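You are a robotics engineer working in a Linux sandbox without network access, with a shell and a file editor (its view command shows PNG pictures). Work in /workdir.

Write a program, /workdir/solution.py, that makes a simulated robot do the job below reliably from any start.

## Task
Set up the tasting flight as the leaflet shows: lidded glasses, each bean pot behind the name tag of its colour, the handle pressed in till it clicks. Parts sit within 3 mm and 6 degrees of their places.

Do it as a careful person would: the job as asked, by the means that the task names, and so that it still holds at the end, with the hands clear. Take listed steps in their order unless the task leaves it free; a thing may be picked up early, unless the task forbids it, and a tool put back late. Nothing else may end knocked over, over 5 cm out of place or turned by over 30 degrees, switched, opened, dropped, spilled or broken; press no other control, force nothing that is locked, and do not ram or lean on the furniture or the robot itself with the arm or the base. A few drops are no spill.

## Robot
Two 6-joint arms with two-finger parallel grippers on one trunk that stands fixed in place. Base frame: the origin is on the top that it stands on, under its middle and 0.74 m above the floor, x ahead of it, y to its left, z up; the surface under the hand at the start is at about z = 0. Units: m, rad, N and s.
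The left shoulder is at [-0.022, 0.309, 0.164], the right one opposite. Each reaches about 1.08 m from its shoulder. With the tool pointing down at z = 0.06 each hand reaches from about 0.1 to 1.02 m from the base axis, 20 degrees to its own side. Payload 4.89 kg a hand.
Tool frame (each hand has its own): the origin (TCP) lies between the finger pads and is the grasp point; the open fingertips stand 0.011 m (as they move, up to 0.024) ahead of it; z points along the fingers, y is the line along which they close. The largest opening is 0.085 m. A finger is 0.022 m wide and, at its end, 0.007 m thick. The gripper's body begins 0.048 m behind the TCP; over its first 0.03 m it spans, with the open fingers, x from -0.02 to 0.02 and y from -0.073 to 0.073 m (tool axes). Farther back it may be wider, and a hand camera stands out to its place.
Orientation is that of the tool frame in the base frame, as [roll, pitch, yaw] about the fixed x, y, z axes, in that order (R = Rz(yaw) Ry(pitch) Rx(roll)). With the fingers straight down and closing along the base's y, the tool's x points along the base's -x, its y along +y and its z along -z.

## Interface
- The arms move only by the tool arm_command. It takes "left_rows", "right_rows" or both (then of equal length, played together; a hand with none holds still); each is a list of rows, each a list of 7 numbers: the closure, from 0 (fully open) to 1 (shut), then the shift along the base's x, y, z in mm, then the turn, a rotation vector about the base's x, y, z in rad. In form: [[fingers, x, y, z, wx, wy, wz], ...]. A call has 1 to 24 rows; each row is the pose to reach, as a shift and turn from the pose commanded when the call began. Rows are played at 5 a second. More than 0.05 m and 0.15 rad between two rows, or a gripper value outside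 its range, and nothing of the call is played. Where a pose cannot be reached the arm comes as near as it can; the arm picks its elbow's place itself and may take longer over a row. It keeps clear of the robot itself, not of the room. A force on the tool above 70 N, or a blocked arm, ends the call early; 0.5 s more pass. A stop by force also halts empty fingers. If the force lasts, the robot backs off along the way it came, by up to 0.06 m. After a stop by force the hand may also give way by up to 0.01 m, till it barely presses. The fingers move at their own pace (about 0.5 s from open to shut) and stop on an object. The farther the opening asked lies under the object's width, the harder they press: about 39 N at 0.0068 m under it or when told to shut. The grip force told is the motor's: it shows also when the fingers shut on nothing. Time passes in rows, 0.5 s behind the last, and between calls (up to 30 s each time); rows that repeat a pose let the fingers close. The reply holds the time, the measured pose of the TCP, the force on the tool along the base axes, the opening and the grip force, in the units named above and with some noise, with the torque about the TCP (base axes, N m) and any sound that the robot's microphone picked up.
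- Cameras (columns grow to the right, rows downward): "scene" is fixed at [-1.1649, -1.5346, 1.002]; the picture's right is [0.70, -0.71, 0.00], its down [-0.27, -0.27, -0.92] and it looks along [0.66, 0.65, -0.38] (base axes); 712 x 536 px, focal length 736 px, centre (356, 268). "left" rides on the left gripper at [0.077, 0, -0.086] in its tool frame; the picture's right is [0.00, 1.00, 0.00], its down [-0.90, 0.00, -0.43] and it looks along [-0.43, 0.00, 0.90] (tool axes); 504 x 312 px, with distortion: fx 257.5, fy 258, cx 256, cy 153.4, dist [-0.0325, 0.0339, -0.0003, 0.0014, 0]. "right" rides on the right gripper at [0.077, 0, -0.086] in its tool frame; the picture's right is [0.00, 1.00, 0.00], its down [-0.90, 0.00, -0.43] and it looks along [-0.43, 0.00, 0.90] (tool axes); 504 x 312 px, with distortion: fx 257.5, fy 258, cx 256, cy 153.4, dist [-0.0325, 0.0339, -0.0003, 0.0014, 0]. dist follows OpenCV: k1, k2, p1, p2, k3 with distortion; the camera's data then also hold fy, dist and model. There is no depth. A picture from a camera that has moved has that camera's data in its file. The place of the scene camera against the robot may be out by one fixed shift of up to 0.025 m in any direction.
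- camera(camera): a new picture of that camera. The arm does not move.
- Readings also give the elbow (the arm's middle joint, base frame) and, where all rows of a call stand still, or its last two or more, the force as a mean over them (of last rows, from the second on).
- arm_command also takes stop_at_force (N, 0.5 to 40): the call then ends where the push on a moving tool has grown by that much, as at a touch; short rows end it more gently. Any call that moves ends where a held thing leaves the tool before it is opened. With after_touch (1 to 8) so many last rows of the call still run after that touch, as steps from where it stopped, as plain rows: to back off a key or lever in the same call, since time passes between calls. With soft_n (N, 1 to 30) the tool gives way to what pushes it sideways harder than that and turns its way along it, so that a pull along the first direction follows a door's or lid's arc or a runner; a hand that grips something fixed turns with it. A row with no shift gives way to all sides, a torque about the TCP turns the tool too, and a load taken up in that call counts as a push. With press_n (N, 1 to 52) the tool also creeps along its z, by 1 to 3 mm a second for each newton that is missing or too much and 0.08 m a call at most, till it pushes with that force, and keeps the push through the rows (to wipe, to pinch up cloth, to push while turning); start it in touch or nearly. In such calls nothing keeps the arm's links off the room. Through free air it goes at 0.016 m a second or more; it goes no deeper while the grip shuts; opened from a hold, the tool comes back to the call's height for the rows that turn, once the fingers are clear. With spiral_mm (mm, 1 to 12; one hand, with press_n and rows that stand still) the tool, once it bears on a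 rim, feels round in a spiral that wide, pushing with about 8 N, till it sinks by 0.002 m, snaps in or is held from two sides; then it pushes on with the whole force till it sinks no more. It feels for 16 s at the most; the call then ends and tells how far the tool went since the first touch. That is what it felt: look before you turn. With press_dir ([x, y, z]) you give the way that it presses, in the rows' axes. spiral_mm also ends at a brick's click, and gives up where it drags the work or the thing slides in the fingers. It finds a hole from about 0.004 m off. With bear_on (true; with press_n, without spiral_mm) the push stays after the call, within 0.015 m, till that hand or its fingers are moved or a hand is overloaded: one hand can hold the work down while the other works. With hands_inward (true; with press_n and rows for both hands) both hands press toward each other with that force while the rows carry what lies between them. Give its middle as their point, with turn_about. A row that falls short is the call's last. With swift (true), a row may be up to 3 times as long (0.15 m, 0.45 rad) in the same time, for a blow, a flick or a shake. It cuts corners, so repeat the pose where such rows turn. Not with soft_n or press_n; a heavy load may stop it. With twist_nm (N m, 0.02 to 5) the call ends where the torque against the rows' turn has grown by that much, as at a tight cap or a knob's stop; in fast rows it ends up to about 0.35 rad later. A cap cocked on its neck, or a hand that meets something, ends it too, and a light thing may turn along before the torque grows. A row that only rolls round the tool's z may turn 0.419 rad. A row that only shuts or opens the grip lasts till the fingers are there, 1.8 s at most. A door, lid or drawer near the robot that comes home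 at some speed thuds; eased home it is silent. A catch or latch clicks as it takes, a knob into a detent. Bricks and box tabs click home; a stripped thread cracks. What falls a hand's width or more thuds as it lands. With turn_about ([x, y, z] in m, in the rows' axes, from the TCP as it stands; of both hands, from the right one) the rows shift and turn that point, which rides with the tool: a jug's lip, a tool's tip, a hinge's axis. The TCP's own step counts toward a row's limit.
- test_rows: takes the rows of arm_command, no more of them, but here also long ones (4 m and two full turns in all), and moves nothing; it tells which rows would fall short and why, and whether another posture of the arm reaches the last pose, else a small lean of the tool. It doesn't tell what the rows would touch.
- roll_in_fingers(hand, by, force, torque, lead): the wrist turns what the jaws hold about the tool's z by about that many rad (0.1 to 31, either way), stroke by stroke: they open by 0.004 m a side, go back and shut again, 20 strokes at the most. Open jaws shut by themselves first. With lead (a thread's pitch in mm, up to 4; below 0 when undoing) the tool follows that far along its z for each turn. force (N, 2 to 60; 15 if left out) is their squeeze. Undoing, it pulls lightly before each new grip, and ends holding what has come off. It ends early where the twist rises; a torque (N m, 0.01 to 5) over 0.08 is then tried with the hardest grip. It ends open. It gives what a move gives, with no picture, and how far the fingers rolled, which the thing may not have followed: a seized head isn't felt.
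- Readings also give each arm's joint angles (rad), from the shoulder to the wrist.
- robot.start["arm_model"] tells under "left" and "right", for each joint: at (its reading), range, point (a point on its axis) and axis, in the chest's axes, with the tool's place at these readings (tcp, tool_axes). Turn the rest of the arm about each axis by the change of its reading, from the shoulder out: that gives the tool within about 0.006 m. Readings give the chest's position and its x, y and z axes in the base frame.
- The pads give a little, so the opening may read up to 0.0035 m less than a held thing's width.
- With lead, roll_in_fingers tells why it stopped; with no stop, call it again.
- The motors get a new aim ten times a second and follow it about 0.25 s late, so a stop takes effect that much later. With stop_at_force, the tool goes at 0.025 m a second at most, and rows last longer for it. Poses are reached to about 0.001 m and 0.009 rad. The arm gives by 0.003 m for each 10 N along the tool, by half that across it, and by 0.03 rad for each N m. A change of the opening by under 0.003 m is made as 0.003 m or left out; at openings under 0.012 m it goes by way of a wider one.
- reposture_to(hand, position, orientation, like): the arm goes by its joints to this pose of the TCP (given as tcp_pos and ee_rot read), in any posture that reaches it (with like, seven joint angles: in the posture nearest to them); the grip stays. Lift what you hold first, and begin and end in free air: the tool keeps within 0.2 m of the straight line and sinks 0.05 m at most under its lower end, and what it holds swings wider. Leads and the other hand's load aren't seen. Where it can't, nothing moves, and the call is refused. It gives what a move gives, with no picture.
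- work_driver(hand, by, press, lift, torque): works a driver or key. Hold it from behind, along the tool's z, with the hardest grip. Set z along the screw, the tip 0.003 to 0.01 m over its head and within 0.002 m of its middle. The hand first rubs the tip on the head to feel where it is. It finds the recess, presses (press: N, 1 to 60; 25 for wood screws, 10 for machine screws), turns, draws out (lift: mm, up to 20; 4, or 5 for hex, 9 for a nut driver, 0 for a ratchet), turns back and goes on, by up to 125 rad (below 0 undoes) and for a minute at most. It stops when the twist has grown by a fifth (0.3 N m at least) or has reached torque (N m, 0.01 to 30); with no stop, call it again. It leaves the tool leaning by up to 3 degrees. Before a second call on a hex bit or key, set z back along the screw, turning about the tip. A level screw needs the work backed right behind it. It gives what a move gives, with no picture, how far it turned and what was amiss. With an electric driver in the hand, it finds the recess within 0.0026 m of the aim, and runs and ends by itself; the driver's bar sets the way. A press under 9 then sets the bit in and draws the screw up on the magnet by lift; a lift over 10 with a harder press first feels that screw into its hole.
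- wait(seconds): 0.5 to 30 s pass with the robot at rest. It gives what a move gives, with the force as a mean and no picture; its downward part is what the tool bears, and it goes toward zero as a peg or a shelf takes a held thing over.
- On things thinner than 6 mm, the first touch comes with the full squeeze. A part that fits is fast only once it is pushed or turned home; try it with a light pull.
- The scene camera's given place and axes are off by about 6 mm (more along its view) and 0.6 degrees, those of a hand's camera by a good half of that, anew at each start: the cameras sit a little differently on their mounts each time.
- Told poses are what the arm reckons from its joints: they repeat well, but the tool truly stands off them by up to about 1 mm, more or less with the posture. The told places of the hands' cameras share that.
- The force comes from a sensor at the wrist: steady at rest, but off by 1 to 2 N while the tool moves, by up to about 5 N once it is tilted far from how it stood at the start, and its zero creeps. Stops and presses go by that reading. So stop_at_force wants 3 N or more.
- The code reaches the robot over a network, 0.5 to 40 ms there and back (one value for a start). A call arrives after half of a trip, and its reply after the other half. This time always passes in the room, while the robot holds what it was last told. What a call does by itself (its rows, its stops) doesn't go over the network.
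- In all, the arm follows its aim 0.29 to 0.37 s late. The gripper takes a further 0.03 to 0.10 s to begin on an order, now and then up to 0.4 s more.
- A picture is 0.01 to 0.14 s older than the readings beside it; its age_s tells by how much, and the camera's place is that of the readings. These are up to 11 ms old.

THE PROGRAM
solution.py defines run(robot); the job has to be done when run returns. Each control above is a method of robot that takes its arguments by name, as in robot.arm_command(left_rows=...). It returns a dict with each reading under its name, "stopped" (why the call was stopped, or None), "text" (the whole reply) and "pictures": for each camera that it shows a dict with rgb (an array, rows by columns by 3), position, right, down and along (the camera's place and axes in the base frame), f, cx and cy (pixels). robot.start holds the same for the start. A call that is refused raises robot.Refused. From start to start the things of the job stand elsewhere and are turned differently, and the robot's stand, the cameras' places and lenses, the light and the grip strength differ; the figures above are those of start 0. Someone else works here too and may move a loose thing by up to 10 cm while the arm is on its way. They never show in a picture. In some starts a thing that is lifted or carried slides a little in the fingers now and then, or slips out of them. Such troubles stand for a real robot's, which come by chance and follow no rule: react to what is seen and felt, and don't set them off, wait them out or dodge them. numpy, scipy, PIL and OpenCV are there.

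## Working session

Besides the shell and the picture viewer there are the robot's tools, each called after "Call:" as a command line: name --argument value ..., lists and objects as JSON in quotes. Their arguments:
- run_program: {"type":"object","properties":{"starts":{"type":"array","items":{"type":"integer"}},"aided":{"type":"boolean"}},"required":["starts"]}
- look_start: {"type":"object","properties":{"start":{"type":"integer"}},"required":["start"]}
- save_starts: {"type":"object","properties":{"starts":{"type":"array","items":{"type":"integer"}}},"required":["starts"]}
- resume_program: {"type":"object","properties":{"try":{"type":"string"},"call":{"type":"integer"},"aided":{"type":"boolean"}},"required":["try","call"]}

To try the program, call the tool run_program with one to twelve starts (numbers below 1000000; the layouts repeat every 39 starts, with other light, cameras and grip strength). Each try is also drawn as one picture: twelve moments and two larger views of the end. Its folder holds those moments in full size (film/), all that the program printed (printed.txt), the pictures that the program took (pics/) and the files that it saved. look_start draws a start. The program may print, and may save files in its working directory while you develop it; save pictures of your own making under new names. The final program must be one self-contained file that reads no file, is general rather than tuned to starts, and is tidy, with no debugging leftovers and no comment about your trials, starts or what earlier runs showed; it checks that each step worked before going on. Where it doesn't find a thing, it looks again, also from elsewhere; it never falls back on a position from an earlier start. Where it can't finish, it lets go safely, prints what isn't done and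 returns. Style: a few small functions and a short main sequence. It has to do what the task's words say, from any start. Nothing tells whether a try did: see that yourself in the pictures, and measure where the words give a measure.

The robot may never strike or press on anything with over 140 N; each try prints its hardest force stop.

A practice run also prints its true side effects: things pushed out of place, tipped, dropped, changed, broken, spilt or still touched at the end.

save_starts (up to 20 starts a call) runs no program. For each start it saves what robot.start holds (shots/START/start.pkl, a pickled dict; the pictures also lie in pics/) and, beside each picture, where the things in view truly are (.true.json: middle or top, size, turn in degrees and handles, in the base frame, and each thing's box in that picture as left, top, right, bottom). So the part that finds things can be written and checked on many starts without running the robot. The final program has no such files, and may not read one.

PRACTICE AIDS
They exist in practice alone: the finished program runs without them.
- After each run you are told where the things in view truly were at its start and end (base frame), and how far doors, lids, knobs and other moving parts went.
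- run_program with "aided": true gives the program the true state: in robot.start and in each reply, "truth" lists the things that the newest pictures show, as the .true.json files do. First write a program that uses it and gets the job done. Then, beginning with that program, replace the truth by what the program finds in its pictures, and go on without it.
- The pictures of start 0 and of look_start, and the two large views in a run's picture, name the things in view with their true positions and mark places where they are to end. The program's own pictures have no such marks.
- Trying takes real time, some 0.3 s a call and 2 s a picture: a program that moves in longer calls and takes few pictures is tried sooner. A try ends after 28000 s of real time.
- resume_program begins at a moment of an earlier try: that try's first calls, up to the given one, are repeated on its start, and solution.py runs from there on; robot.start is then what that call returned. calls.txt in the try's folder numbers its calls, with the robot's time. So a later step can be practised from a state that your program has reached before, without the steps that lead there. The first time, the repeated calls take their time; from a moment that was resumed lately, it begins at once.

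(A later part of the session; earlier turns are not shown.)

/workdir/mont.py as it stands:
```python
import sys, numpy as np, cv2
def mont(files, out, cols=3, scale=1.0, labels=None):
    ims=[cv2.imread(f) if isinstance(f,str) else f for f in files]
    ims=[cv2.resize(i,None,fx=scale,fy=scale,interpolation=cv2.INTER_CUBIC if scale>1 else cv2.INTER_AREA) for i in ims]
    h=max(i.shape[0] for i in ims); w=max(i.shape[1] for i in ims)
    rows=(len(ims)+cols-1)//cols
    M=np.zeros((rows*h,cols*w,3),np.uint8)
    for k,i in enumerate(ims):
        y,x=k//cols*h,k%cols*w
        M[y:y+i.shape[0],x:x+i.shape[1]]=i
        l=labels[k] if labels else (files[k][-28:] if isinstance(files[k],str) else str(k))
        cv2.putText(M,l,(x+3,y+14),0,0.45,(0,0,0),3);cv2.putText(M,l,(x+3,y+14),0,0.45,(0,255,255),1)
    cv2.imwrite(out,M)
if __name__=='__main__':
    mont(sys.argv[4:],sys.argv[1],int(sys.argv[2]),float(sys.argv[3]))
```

View /workdir/v/a.png

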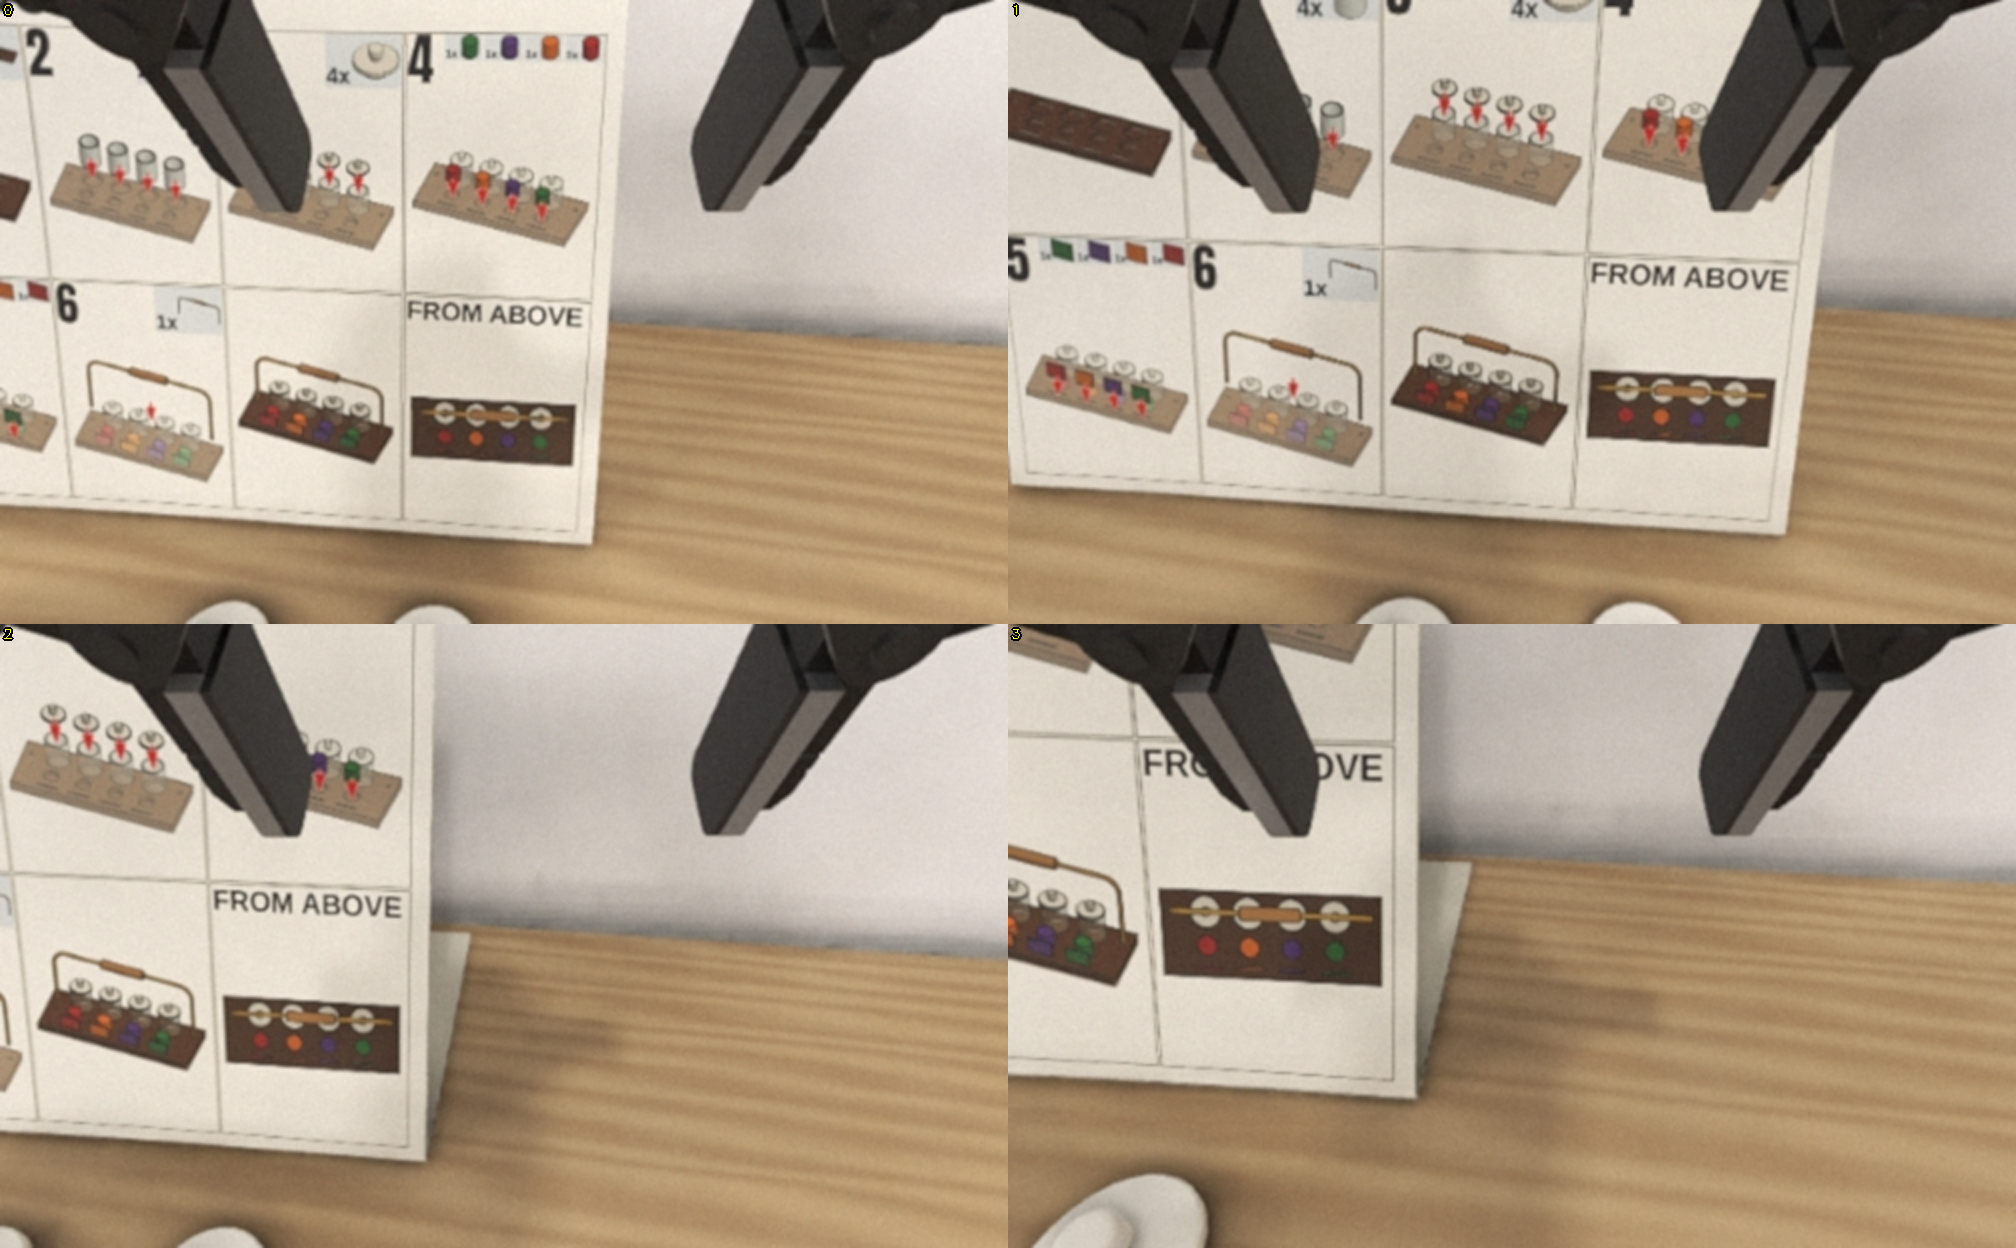

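View /workdir/v/b.png

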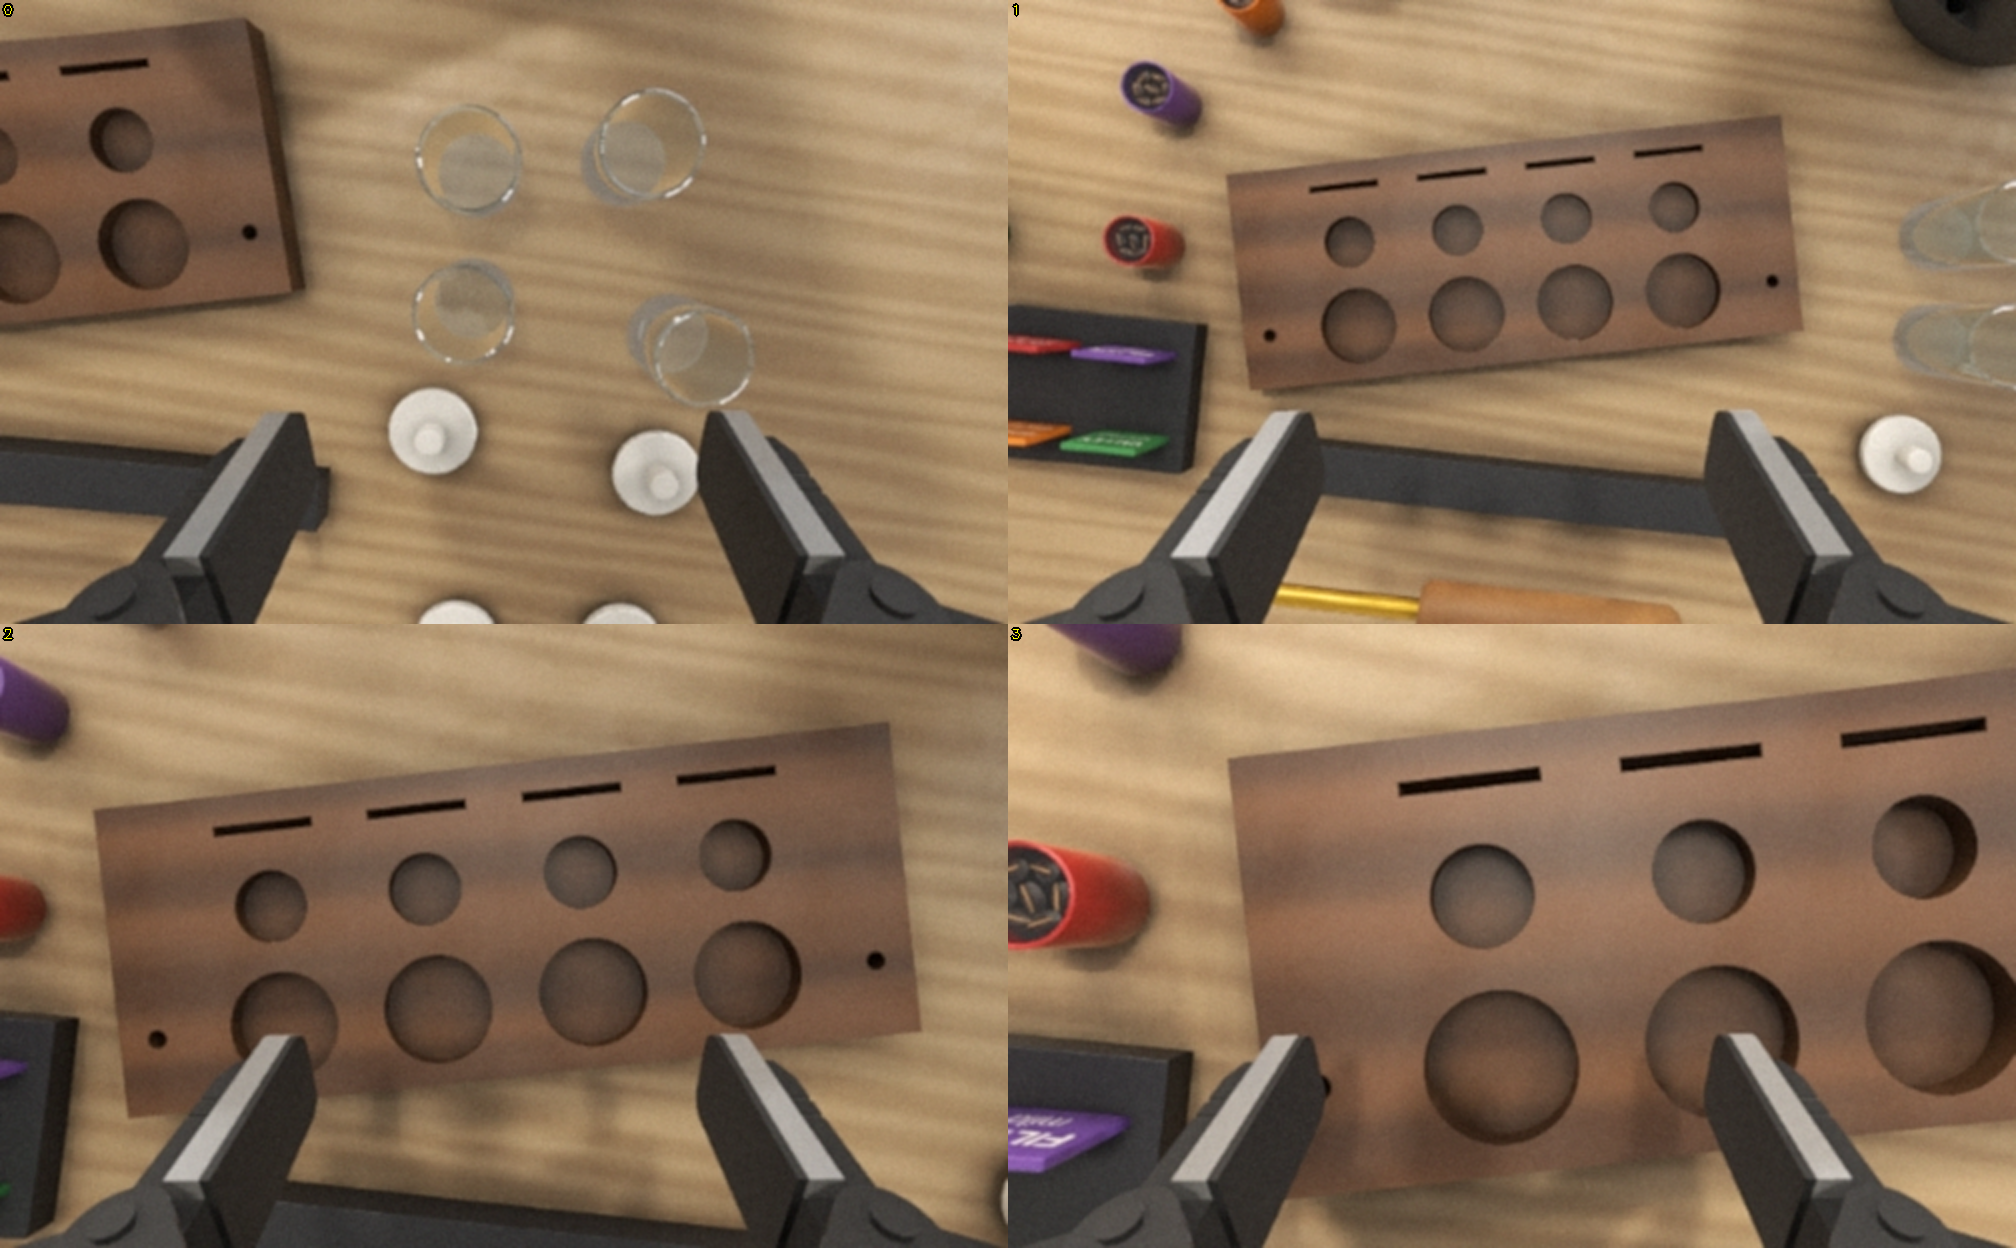

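View /workdir/v/c.png

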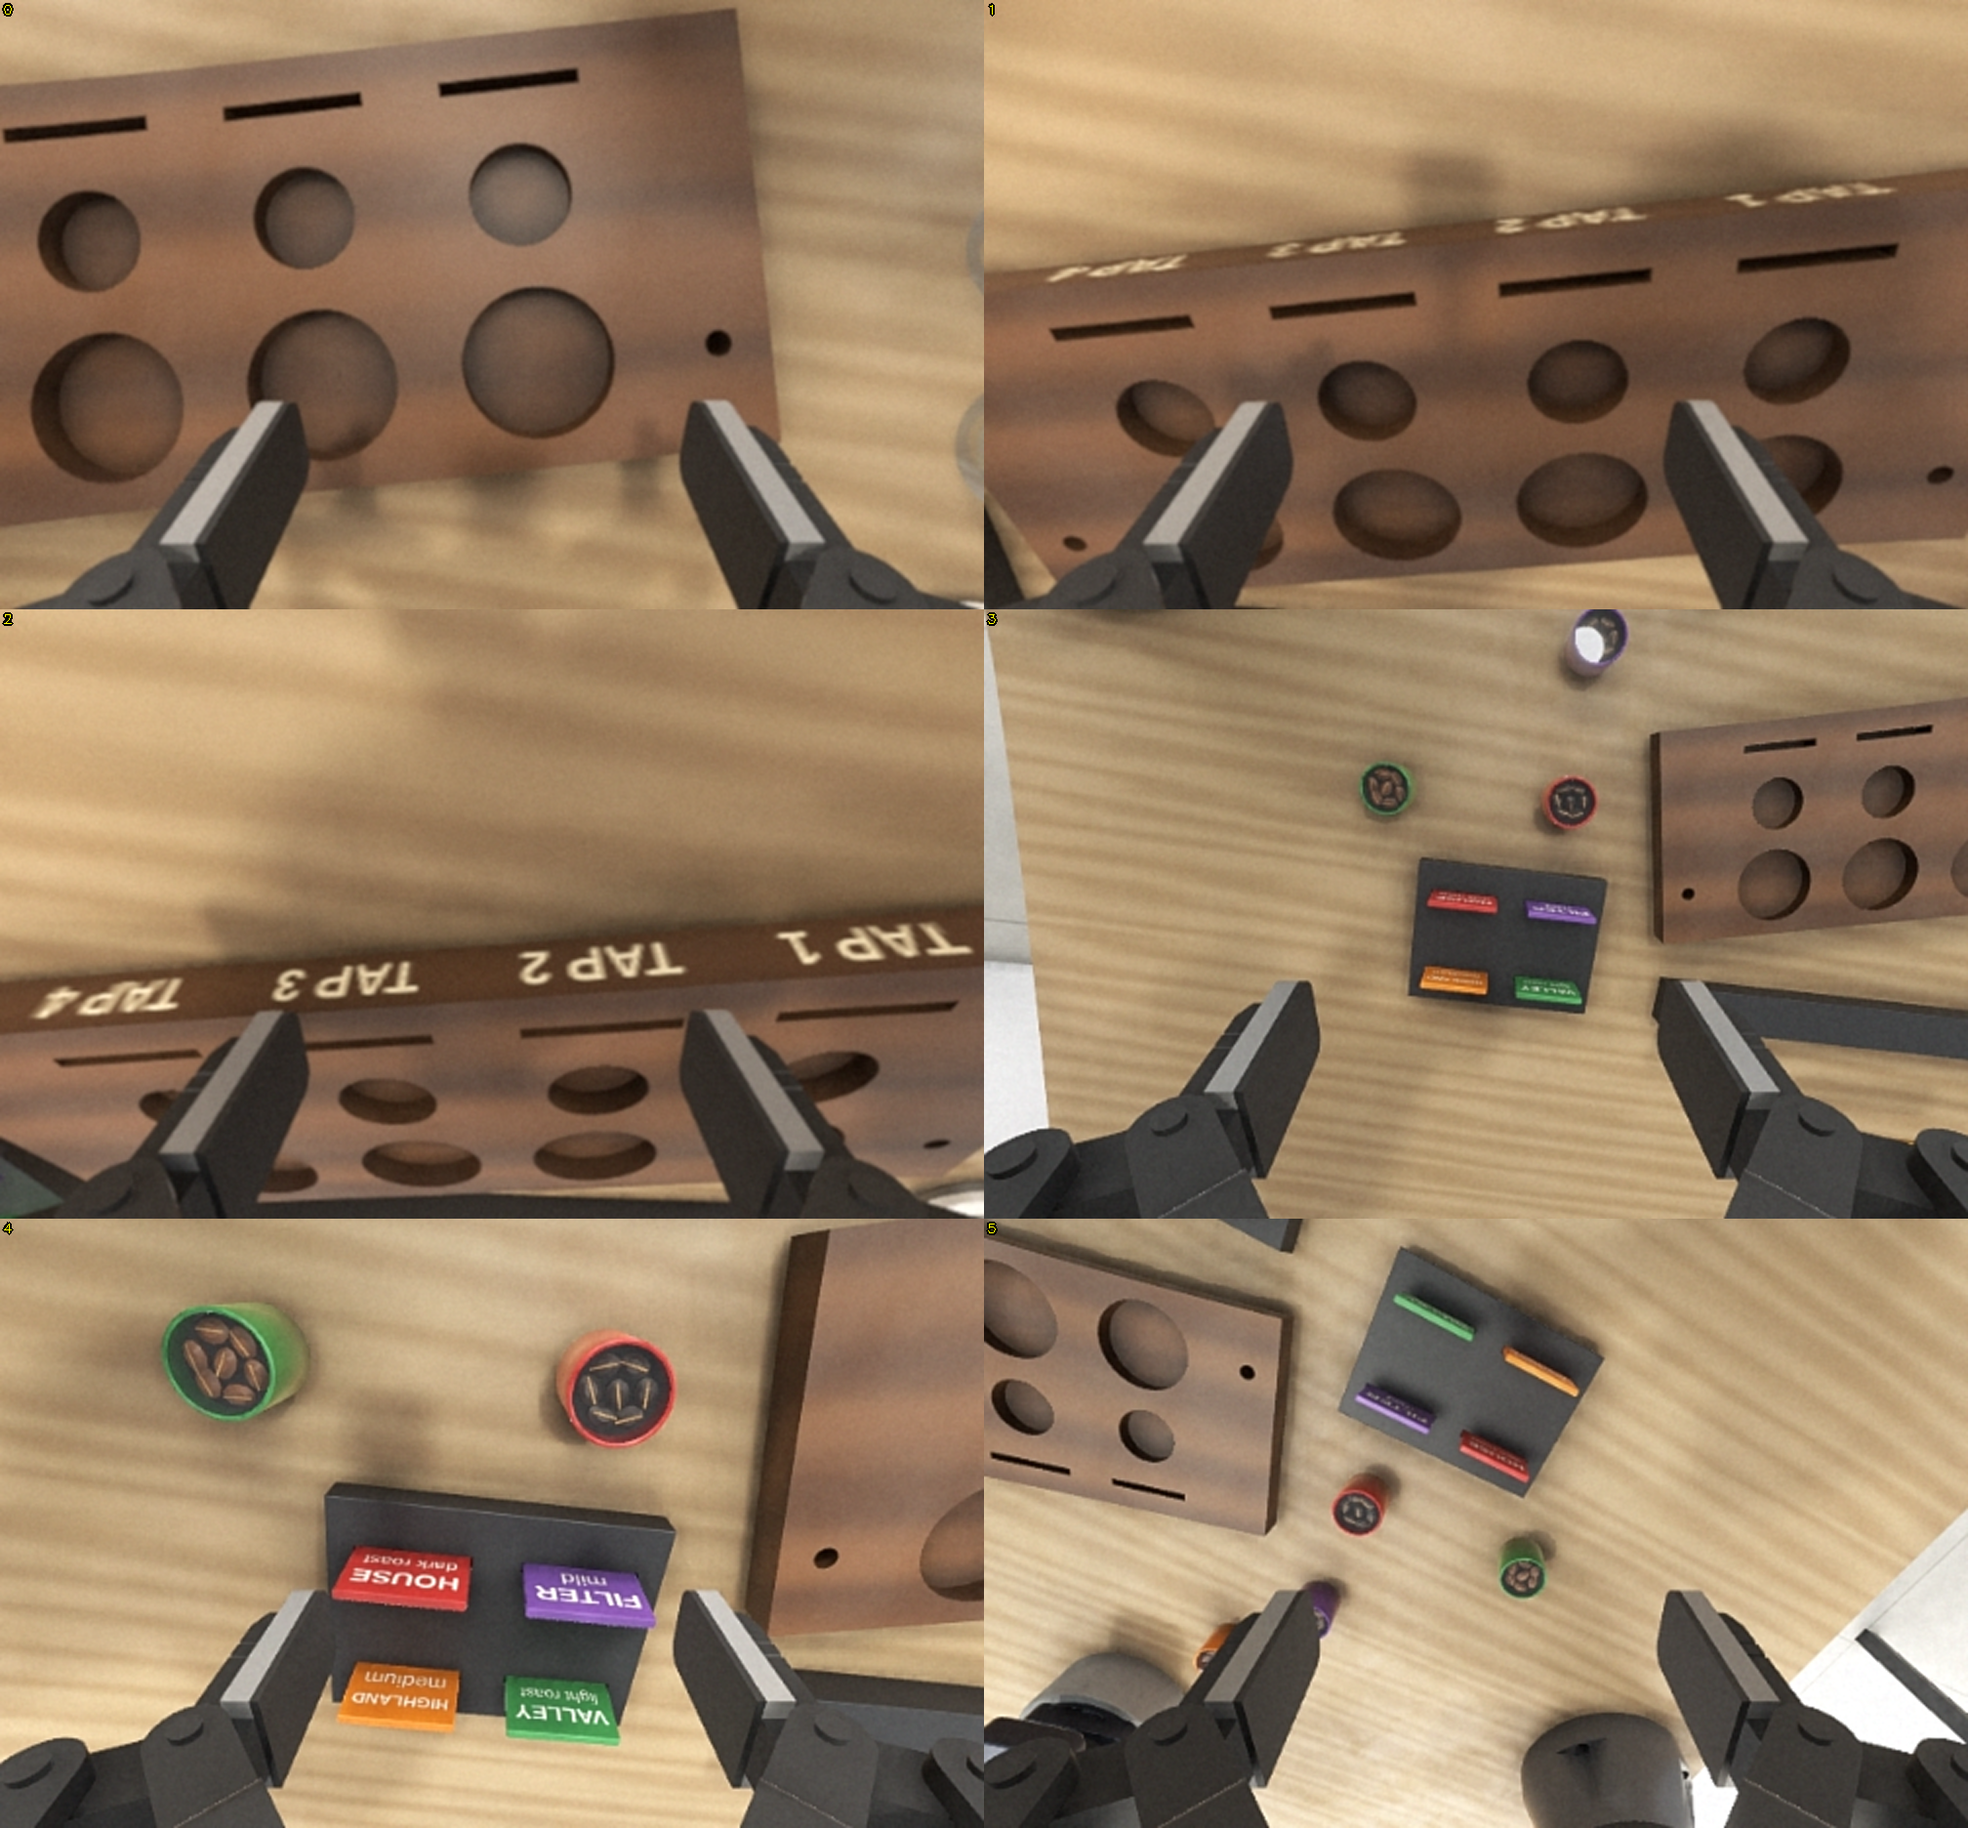

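View /workdir/runs/004_start1/film.png

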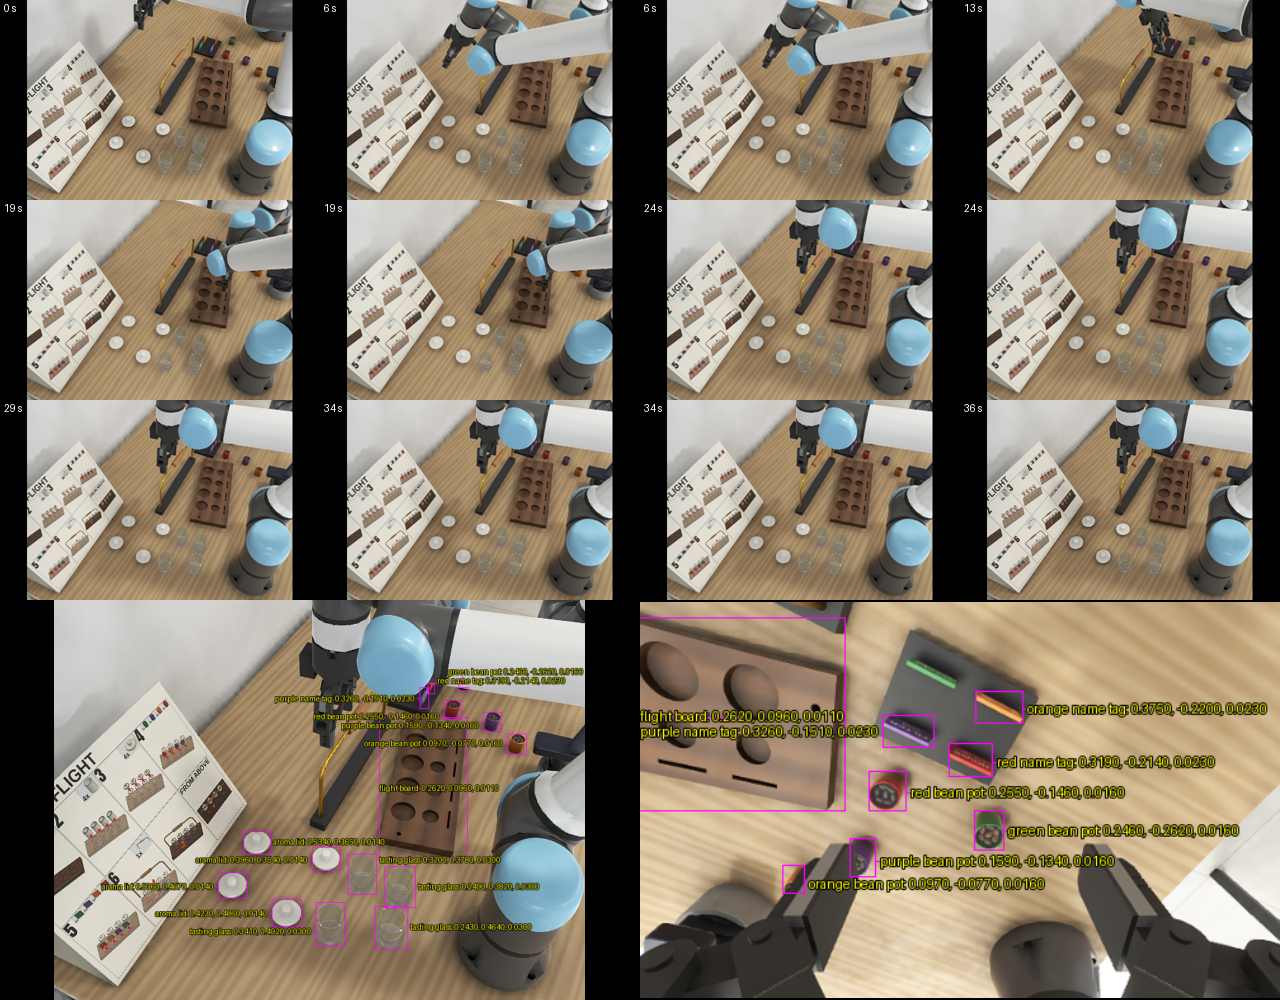

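```bash
cd /workdir; cat > geo.py <<'E'
import numpy as np, cv2, pickle
from scipy.spatial.transform import Rotation as Rot
def camR(p): return np.array([p['right'],p['down'],p['along']]).T
def project(p,P):
    c=(np.asarray(P)-p['position'])@camR(p)
    x,y=c[...,0]/c[...,2],c[...,1]/c[...,2]
    k1,k2,p1,p2,k3=p.get('dist',np.zeros(5))
    r2=x*x+y*y; g=1+r2*(k1+r2*(k2+r2*k3))
    xd=x*g+2*p1*x*y+p2*(r2+2*x*x); yd=y*g+p1*(r2+2*y*y)+2*p2*x*y
    return np.stack([p['f']*xd+p['cx'],p.get('fy',p['f'])*yd+p['cy']],-1)
def rect(p,c,yaw,z,w,h,res):
    u,v=np.meshgrid((np.arange(int(w/res))+.5)*res-w/2,h/2-(np.arange(int(h/res))+.5)*res)
    P=np.stack([c[0]+u*np.cos(yaw)-v*np.sin(yaw),c[1]+u*np.sin(yaw)+v*np.cos(yaw),np.full_like(u,z)],-1)
    uv=project(p,P).astype(np.float32)
    return cv2.remap(p['rgb'],uv[...,0],uv[...,1],cv2.INTER_CUBIC)
E
python3 -c "
from geo import *
from mont import mont
L=pickle.load(open('runs/004_start1/log.pkl','rb'))
ims=[]
for l in L:
    p=l['pic'];h=l['hand'];r=l['last']
    R=Rot.from_euler('xyz',r[h+'_ee_rot']).as_matrix()
    print(h,np.round(R.T@(p['position']-r[h+'_tcp_pos']),4),np.round(R.T@p['along'],4),np.round(R.T@p['right'],4),p['age_s'])
for k in (7,9):
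    im=rect(L[k]['pic'],(0.262,0.096),np.radians(-84),0.022,0.4,0.16,0.00025)[:,:,::-1].copy()
    for x in range(0,1600,40): cv2.line(im,(x,0),(x,640),(255,255,255) if x%200==0 else (120,120,120),1)
    for y in range(0,640,40): cv2.line(im,(0,y),(1600,y),(255,255,255) if y==320 else (120,120,120),1)
    ims.append(im)
mont(ims,'v/a.png',1,1)
"
```

```text
left [ 0.0774 -0.0005 -0.0868] [-4.315e-01 -5.000e-04  9.021e-01] [-2.e-04  1.e+00  4.e-04] 0.025
left [ 0.0771 -0.0004 -0.0869] [-0.4315 -0.0011  0.9021] [-8.e-04  1.e+00  8.e-04] 0.041
left [ 0.0774 -0.0003 -0.0868] [-4.315e-01 -5.000e-04  9.021e-01] [-7.e-04  1.e+00  2.e-04] 0.039
left [ 0.0772  0.     -0.0869] [-4.313e-01 -5.000e-04  9.022e-01] [-0.e+00  1.e+00  5.e-04] 0.054
left [ 0.0773 -0.0004 -0.0868] [-4.318e-01 -2.000e-04  9.020e-01] [3.e-04 1.e+00 5.e-04] 0.039
left [ 0.0773 -0.0003 -0.0868] [-0.4314  0.001   0.9021] [-7.0e-04  1.0e+00 -1.4e-03] 0.04
left [ 0.0772  0.0001 -0.0868] [-0.4306 -0.0012  0.9026] [-8.e-04  1.e+00  9.e-04] 0.053
left [ 0.0773 -0.0001 -0.0869] [-4.310e-01 -7.000e-04  9.024e-01] [-1.3e-03  1.0e+00  1.0e-04] 0.051
left [ 0.0774 -0.0003 -0.0868] [-4.313e-01  1.000e-04  9.022e-01] [-1.1e-03  1.0e+00 -6.0e-04] 0.035
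left [ 0.0773 -0.0001 -0.0869] [-4.313e-01 -6.000e-04  9.022e-01] [2.e-04 1.e+00 8.e-04] 0.05
left [ 0.0772 -0.0004 -0.0869] [-4.310e-01 -9.000e-04  9.024e-01] [-1.e-04  1.e+00  8.e-04] 0.034
left [ 0.0773 -0.0003 -0.0874] [-4.310e-01  8.000e-04  9.023e-01] [ 4.e-04  1.e+00 -7.e-04] 0.041
right [ 0.0773  0.0003 -0.0864] [-4.306e-01 -7.000e-04  9.026e-01] [-1.e-04  1.e+00  7.e-04] 0.054
right [ 0.0775 -0.     -0.0863] [-4.315e-01 -3.000e-04  9.022e-01] [-6.e-04  1.e+00  0.e+00] 0.037
right [ 0.0775  0.0003 -0.0862] [-4.292e-01 -1.000e-04  9.033e-01] [-8.e-04  1.e+00 -3.e-04] 0.034
```

View /workdir/v/a.png

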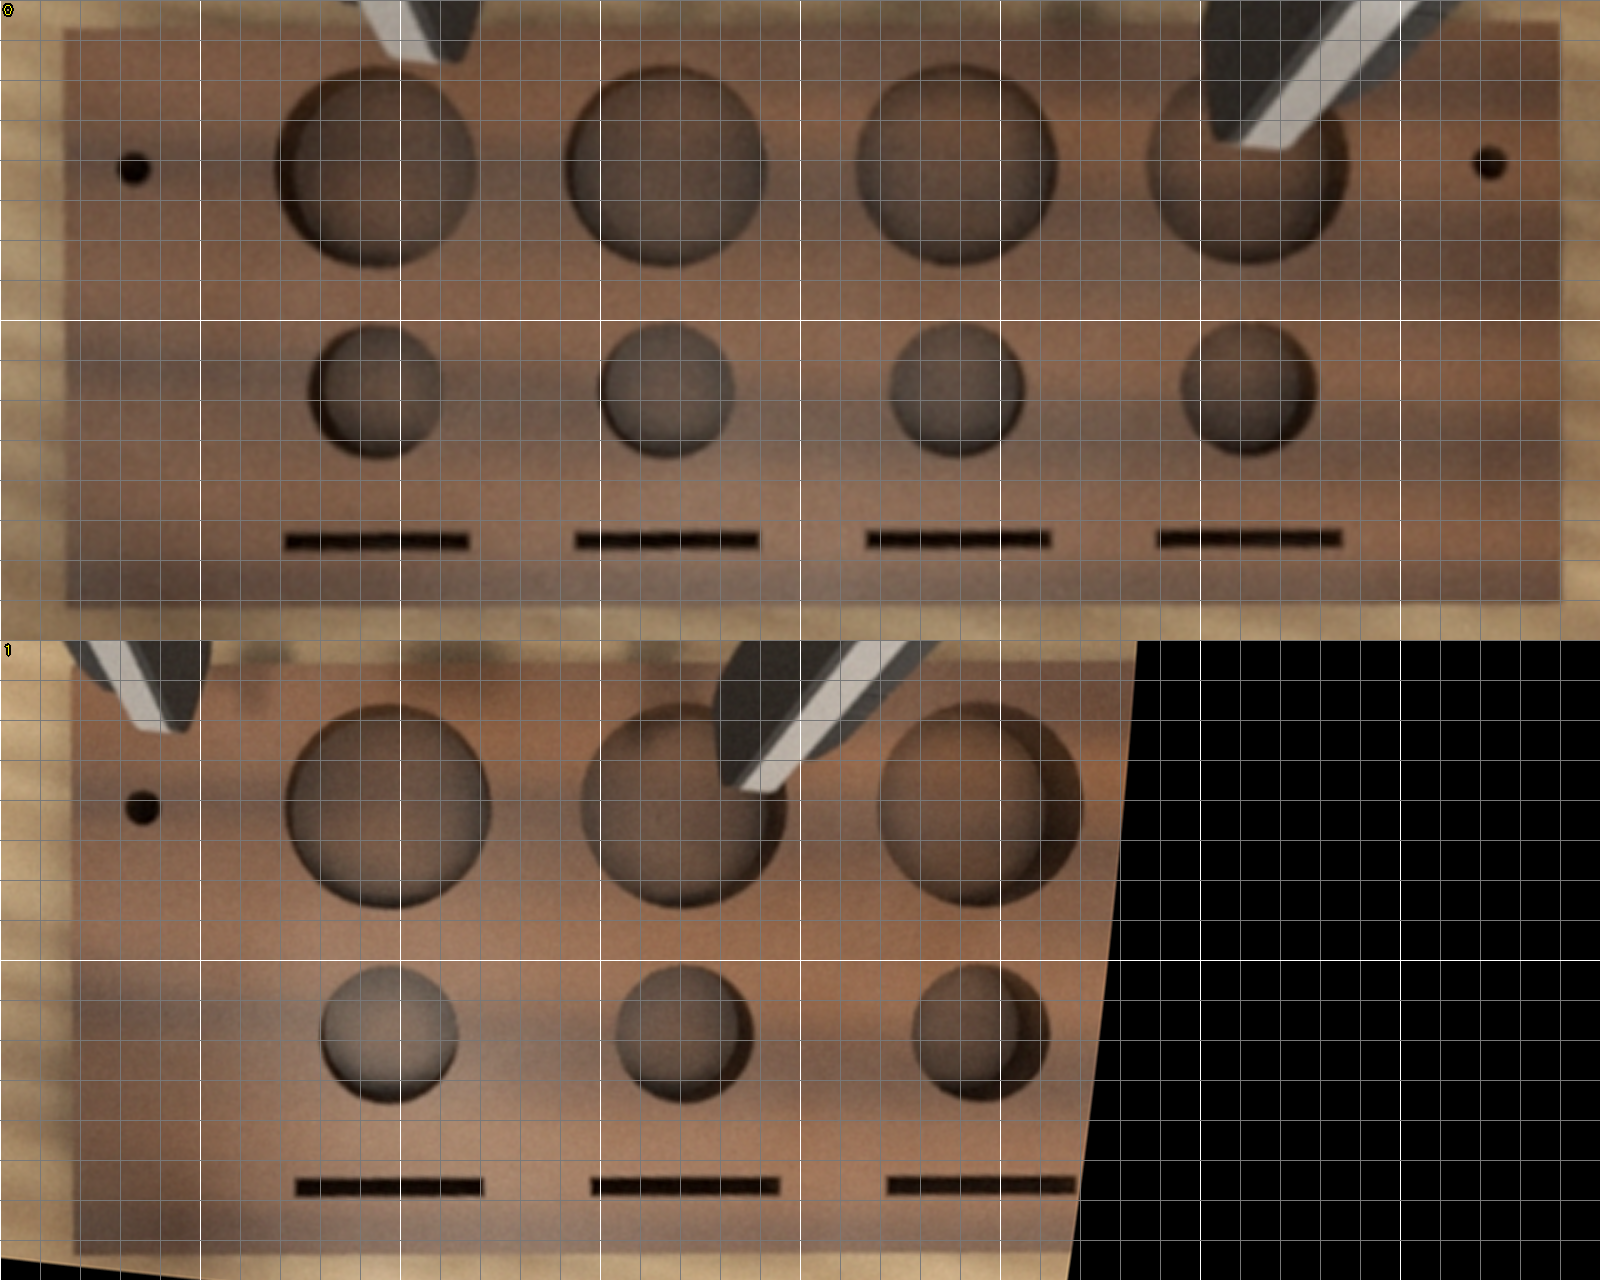

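```bash
cd /workdir; cat > lay.py <<'E'
import json,numpy as np,cv2
from mont import mont
def truth(s):
    T={}
    for c in ['scene','left','right']:
        for t in json.load(open(f'shots/{s%39}/pics/000_{c}.true.json'))['things']:
            T.setdefault((t['name'],tuple(t['centre'])),t)
    return list(T.values())
if __name__=='__main__':
    ims=[];G=[];P=[]
    for s in range(39):
        im=np.full((190,300,3),235,np.uint8); k=230
        px=lambda p:(int(150-p[1]*k),int(175-p[0]*k))
        for y in (.42,-.42): cv2.circle(im,px((.06,y)),int(.075*k),(90,90,90),-1);cv2.circle(im,px((.06,y)),int(.2*k),(190,190,190),1)
        cv2.circle(im,px((0,0)),int(.05*k),(90,90,90),-1)
        for t in truth(s):
            c=np.array(t['centre'][:2]);a=np.radians(t['yaw']);n=t['name']
            col={'red':(0,0,255),'orange':(0,140,255),'purple':(200,0,150),'green':(0,160,0),'tasting':(255,150,0),'aroma':(120,120,120)}.get(n.split()[0],(20,50,100))
            R=np.array([[np.cos(a),-np.sin(a)],[np.sin(a),np.cos(a)]])
            if 'glass' in n or 'lid' in n or 'pot' in n: cv2.circle(im,px(c),int(t['size'][0]/2*k),col,-1)
            else:
                q=[px(c+R@(np.array(t['size'][:2])/2*e)) for e in [(1,1),(1,-1),(-1,-1),(-1,1)]]
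                cv2.polylines(im,[np.array(q)],True,col,1)
                if 'board' in n: cv2.line(im,px(c+R@[-.12,-.054]),px(c+R@[.12,-.054]),(0,0,0),2)
            if 'glass' in n: G.append((np.hypot(c[0]-.06,c[1]-.42),np.hypot(*c),s,*c))
            if 'pot' in n or 'tag' in n: P.append((np.hypot(c[0]-.06,c[1]+.42),np.hypot(*c),s,*c))
        ims.append(im)
    mont(ims,'v/a.png',6,1)
    np.set_printoptions(suppress=True,precision=3)
    G=np.array(G);P=np.array(P)
    print(G[np.argsort(G[:,0])][:8]);print(G[np.argsort(G[:,1])][:4]);print(P[np.argsort(P[:,0])][:8]);print(P[np.argsort(P[:,1])][:6])
E
python3 lay.py
```

```text
[[ 0.124  0.507 16.     0.17   0.478]
 [ 0.133  0.412  2.     0.183  0.369]
 [ 0.135  0.367  6.     0.16   0.33 ]
 [ 0.136  0.4    4.     0.18   0.357]
 [ 0.14   0.332 10.     0.136  0.303]
 [ 0.142  0.362 32.     0.164  0.323]
 [ 0.144  0.352 22.     0.158  0.315]
 [ 0.145  0.544 18.     0.167  0.518]]
[[ 0.36   0.113 12.     0.095  0.062]
 [ 0.365  0.137  3.     0.123  0.06 ]
 [ 0.284  0.145  0.     0.051  0.136]
 [ 0.303  0.162 37.     0.108  0.121]]
[[ 0.113  0.516 33.     0.145 -0.495]
 [ 0.113  0.39  13.     0.155 -0.358]
 [ 0.128  0.403 37.     0.175 -0.363]
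 [ 0.138  0.431 34.     0.193 -0.385]
 [ 0.146  0.421 24.     0.198 -0.371]
 [ 0.154  0.519 13.     0.203 -0.478]
 [ 0.167  0.389  7.     0.202 -0.332]
 [ 0.174  0.415 33.     0.22  -0.352]]
[[ 0.336  0.094 38.     0.042 -0.084]
 [ 0.357  0.096 20.     0.072 -0.063]
 [ 0.394  0.102 30.     0.098 -0.028]
 [ 0.457  0.107 16.     0.101  0.035]
 [ 0.345  0.124  1.     0.097 -0.077]
 [ 0.312  0.139  4.     0.087 -0.109]]
```

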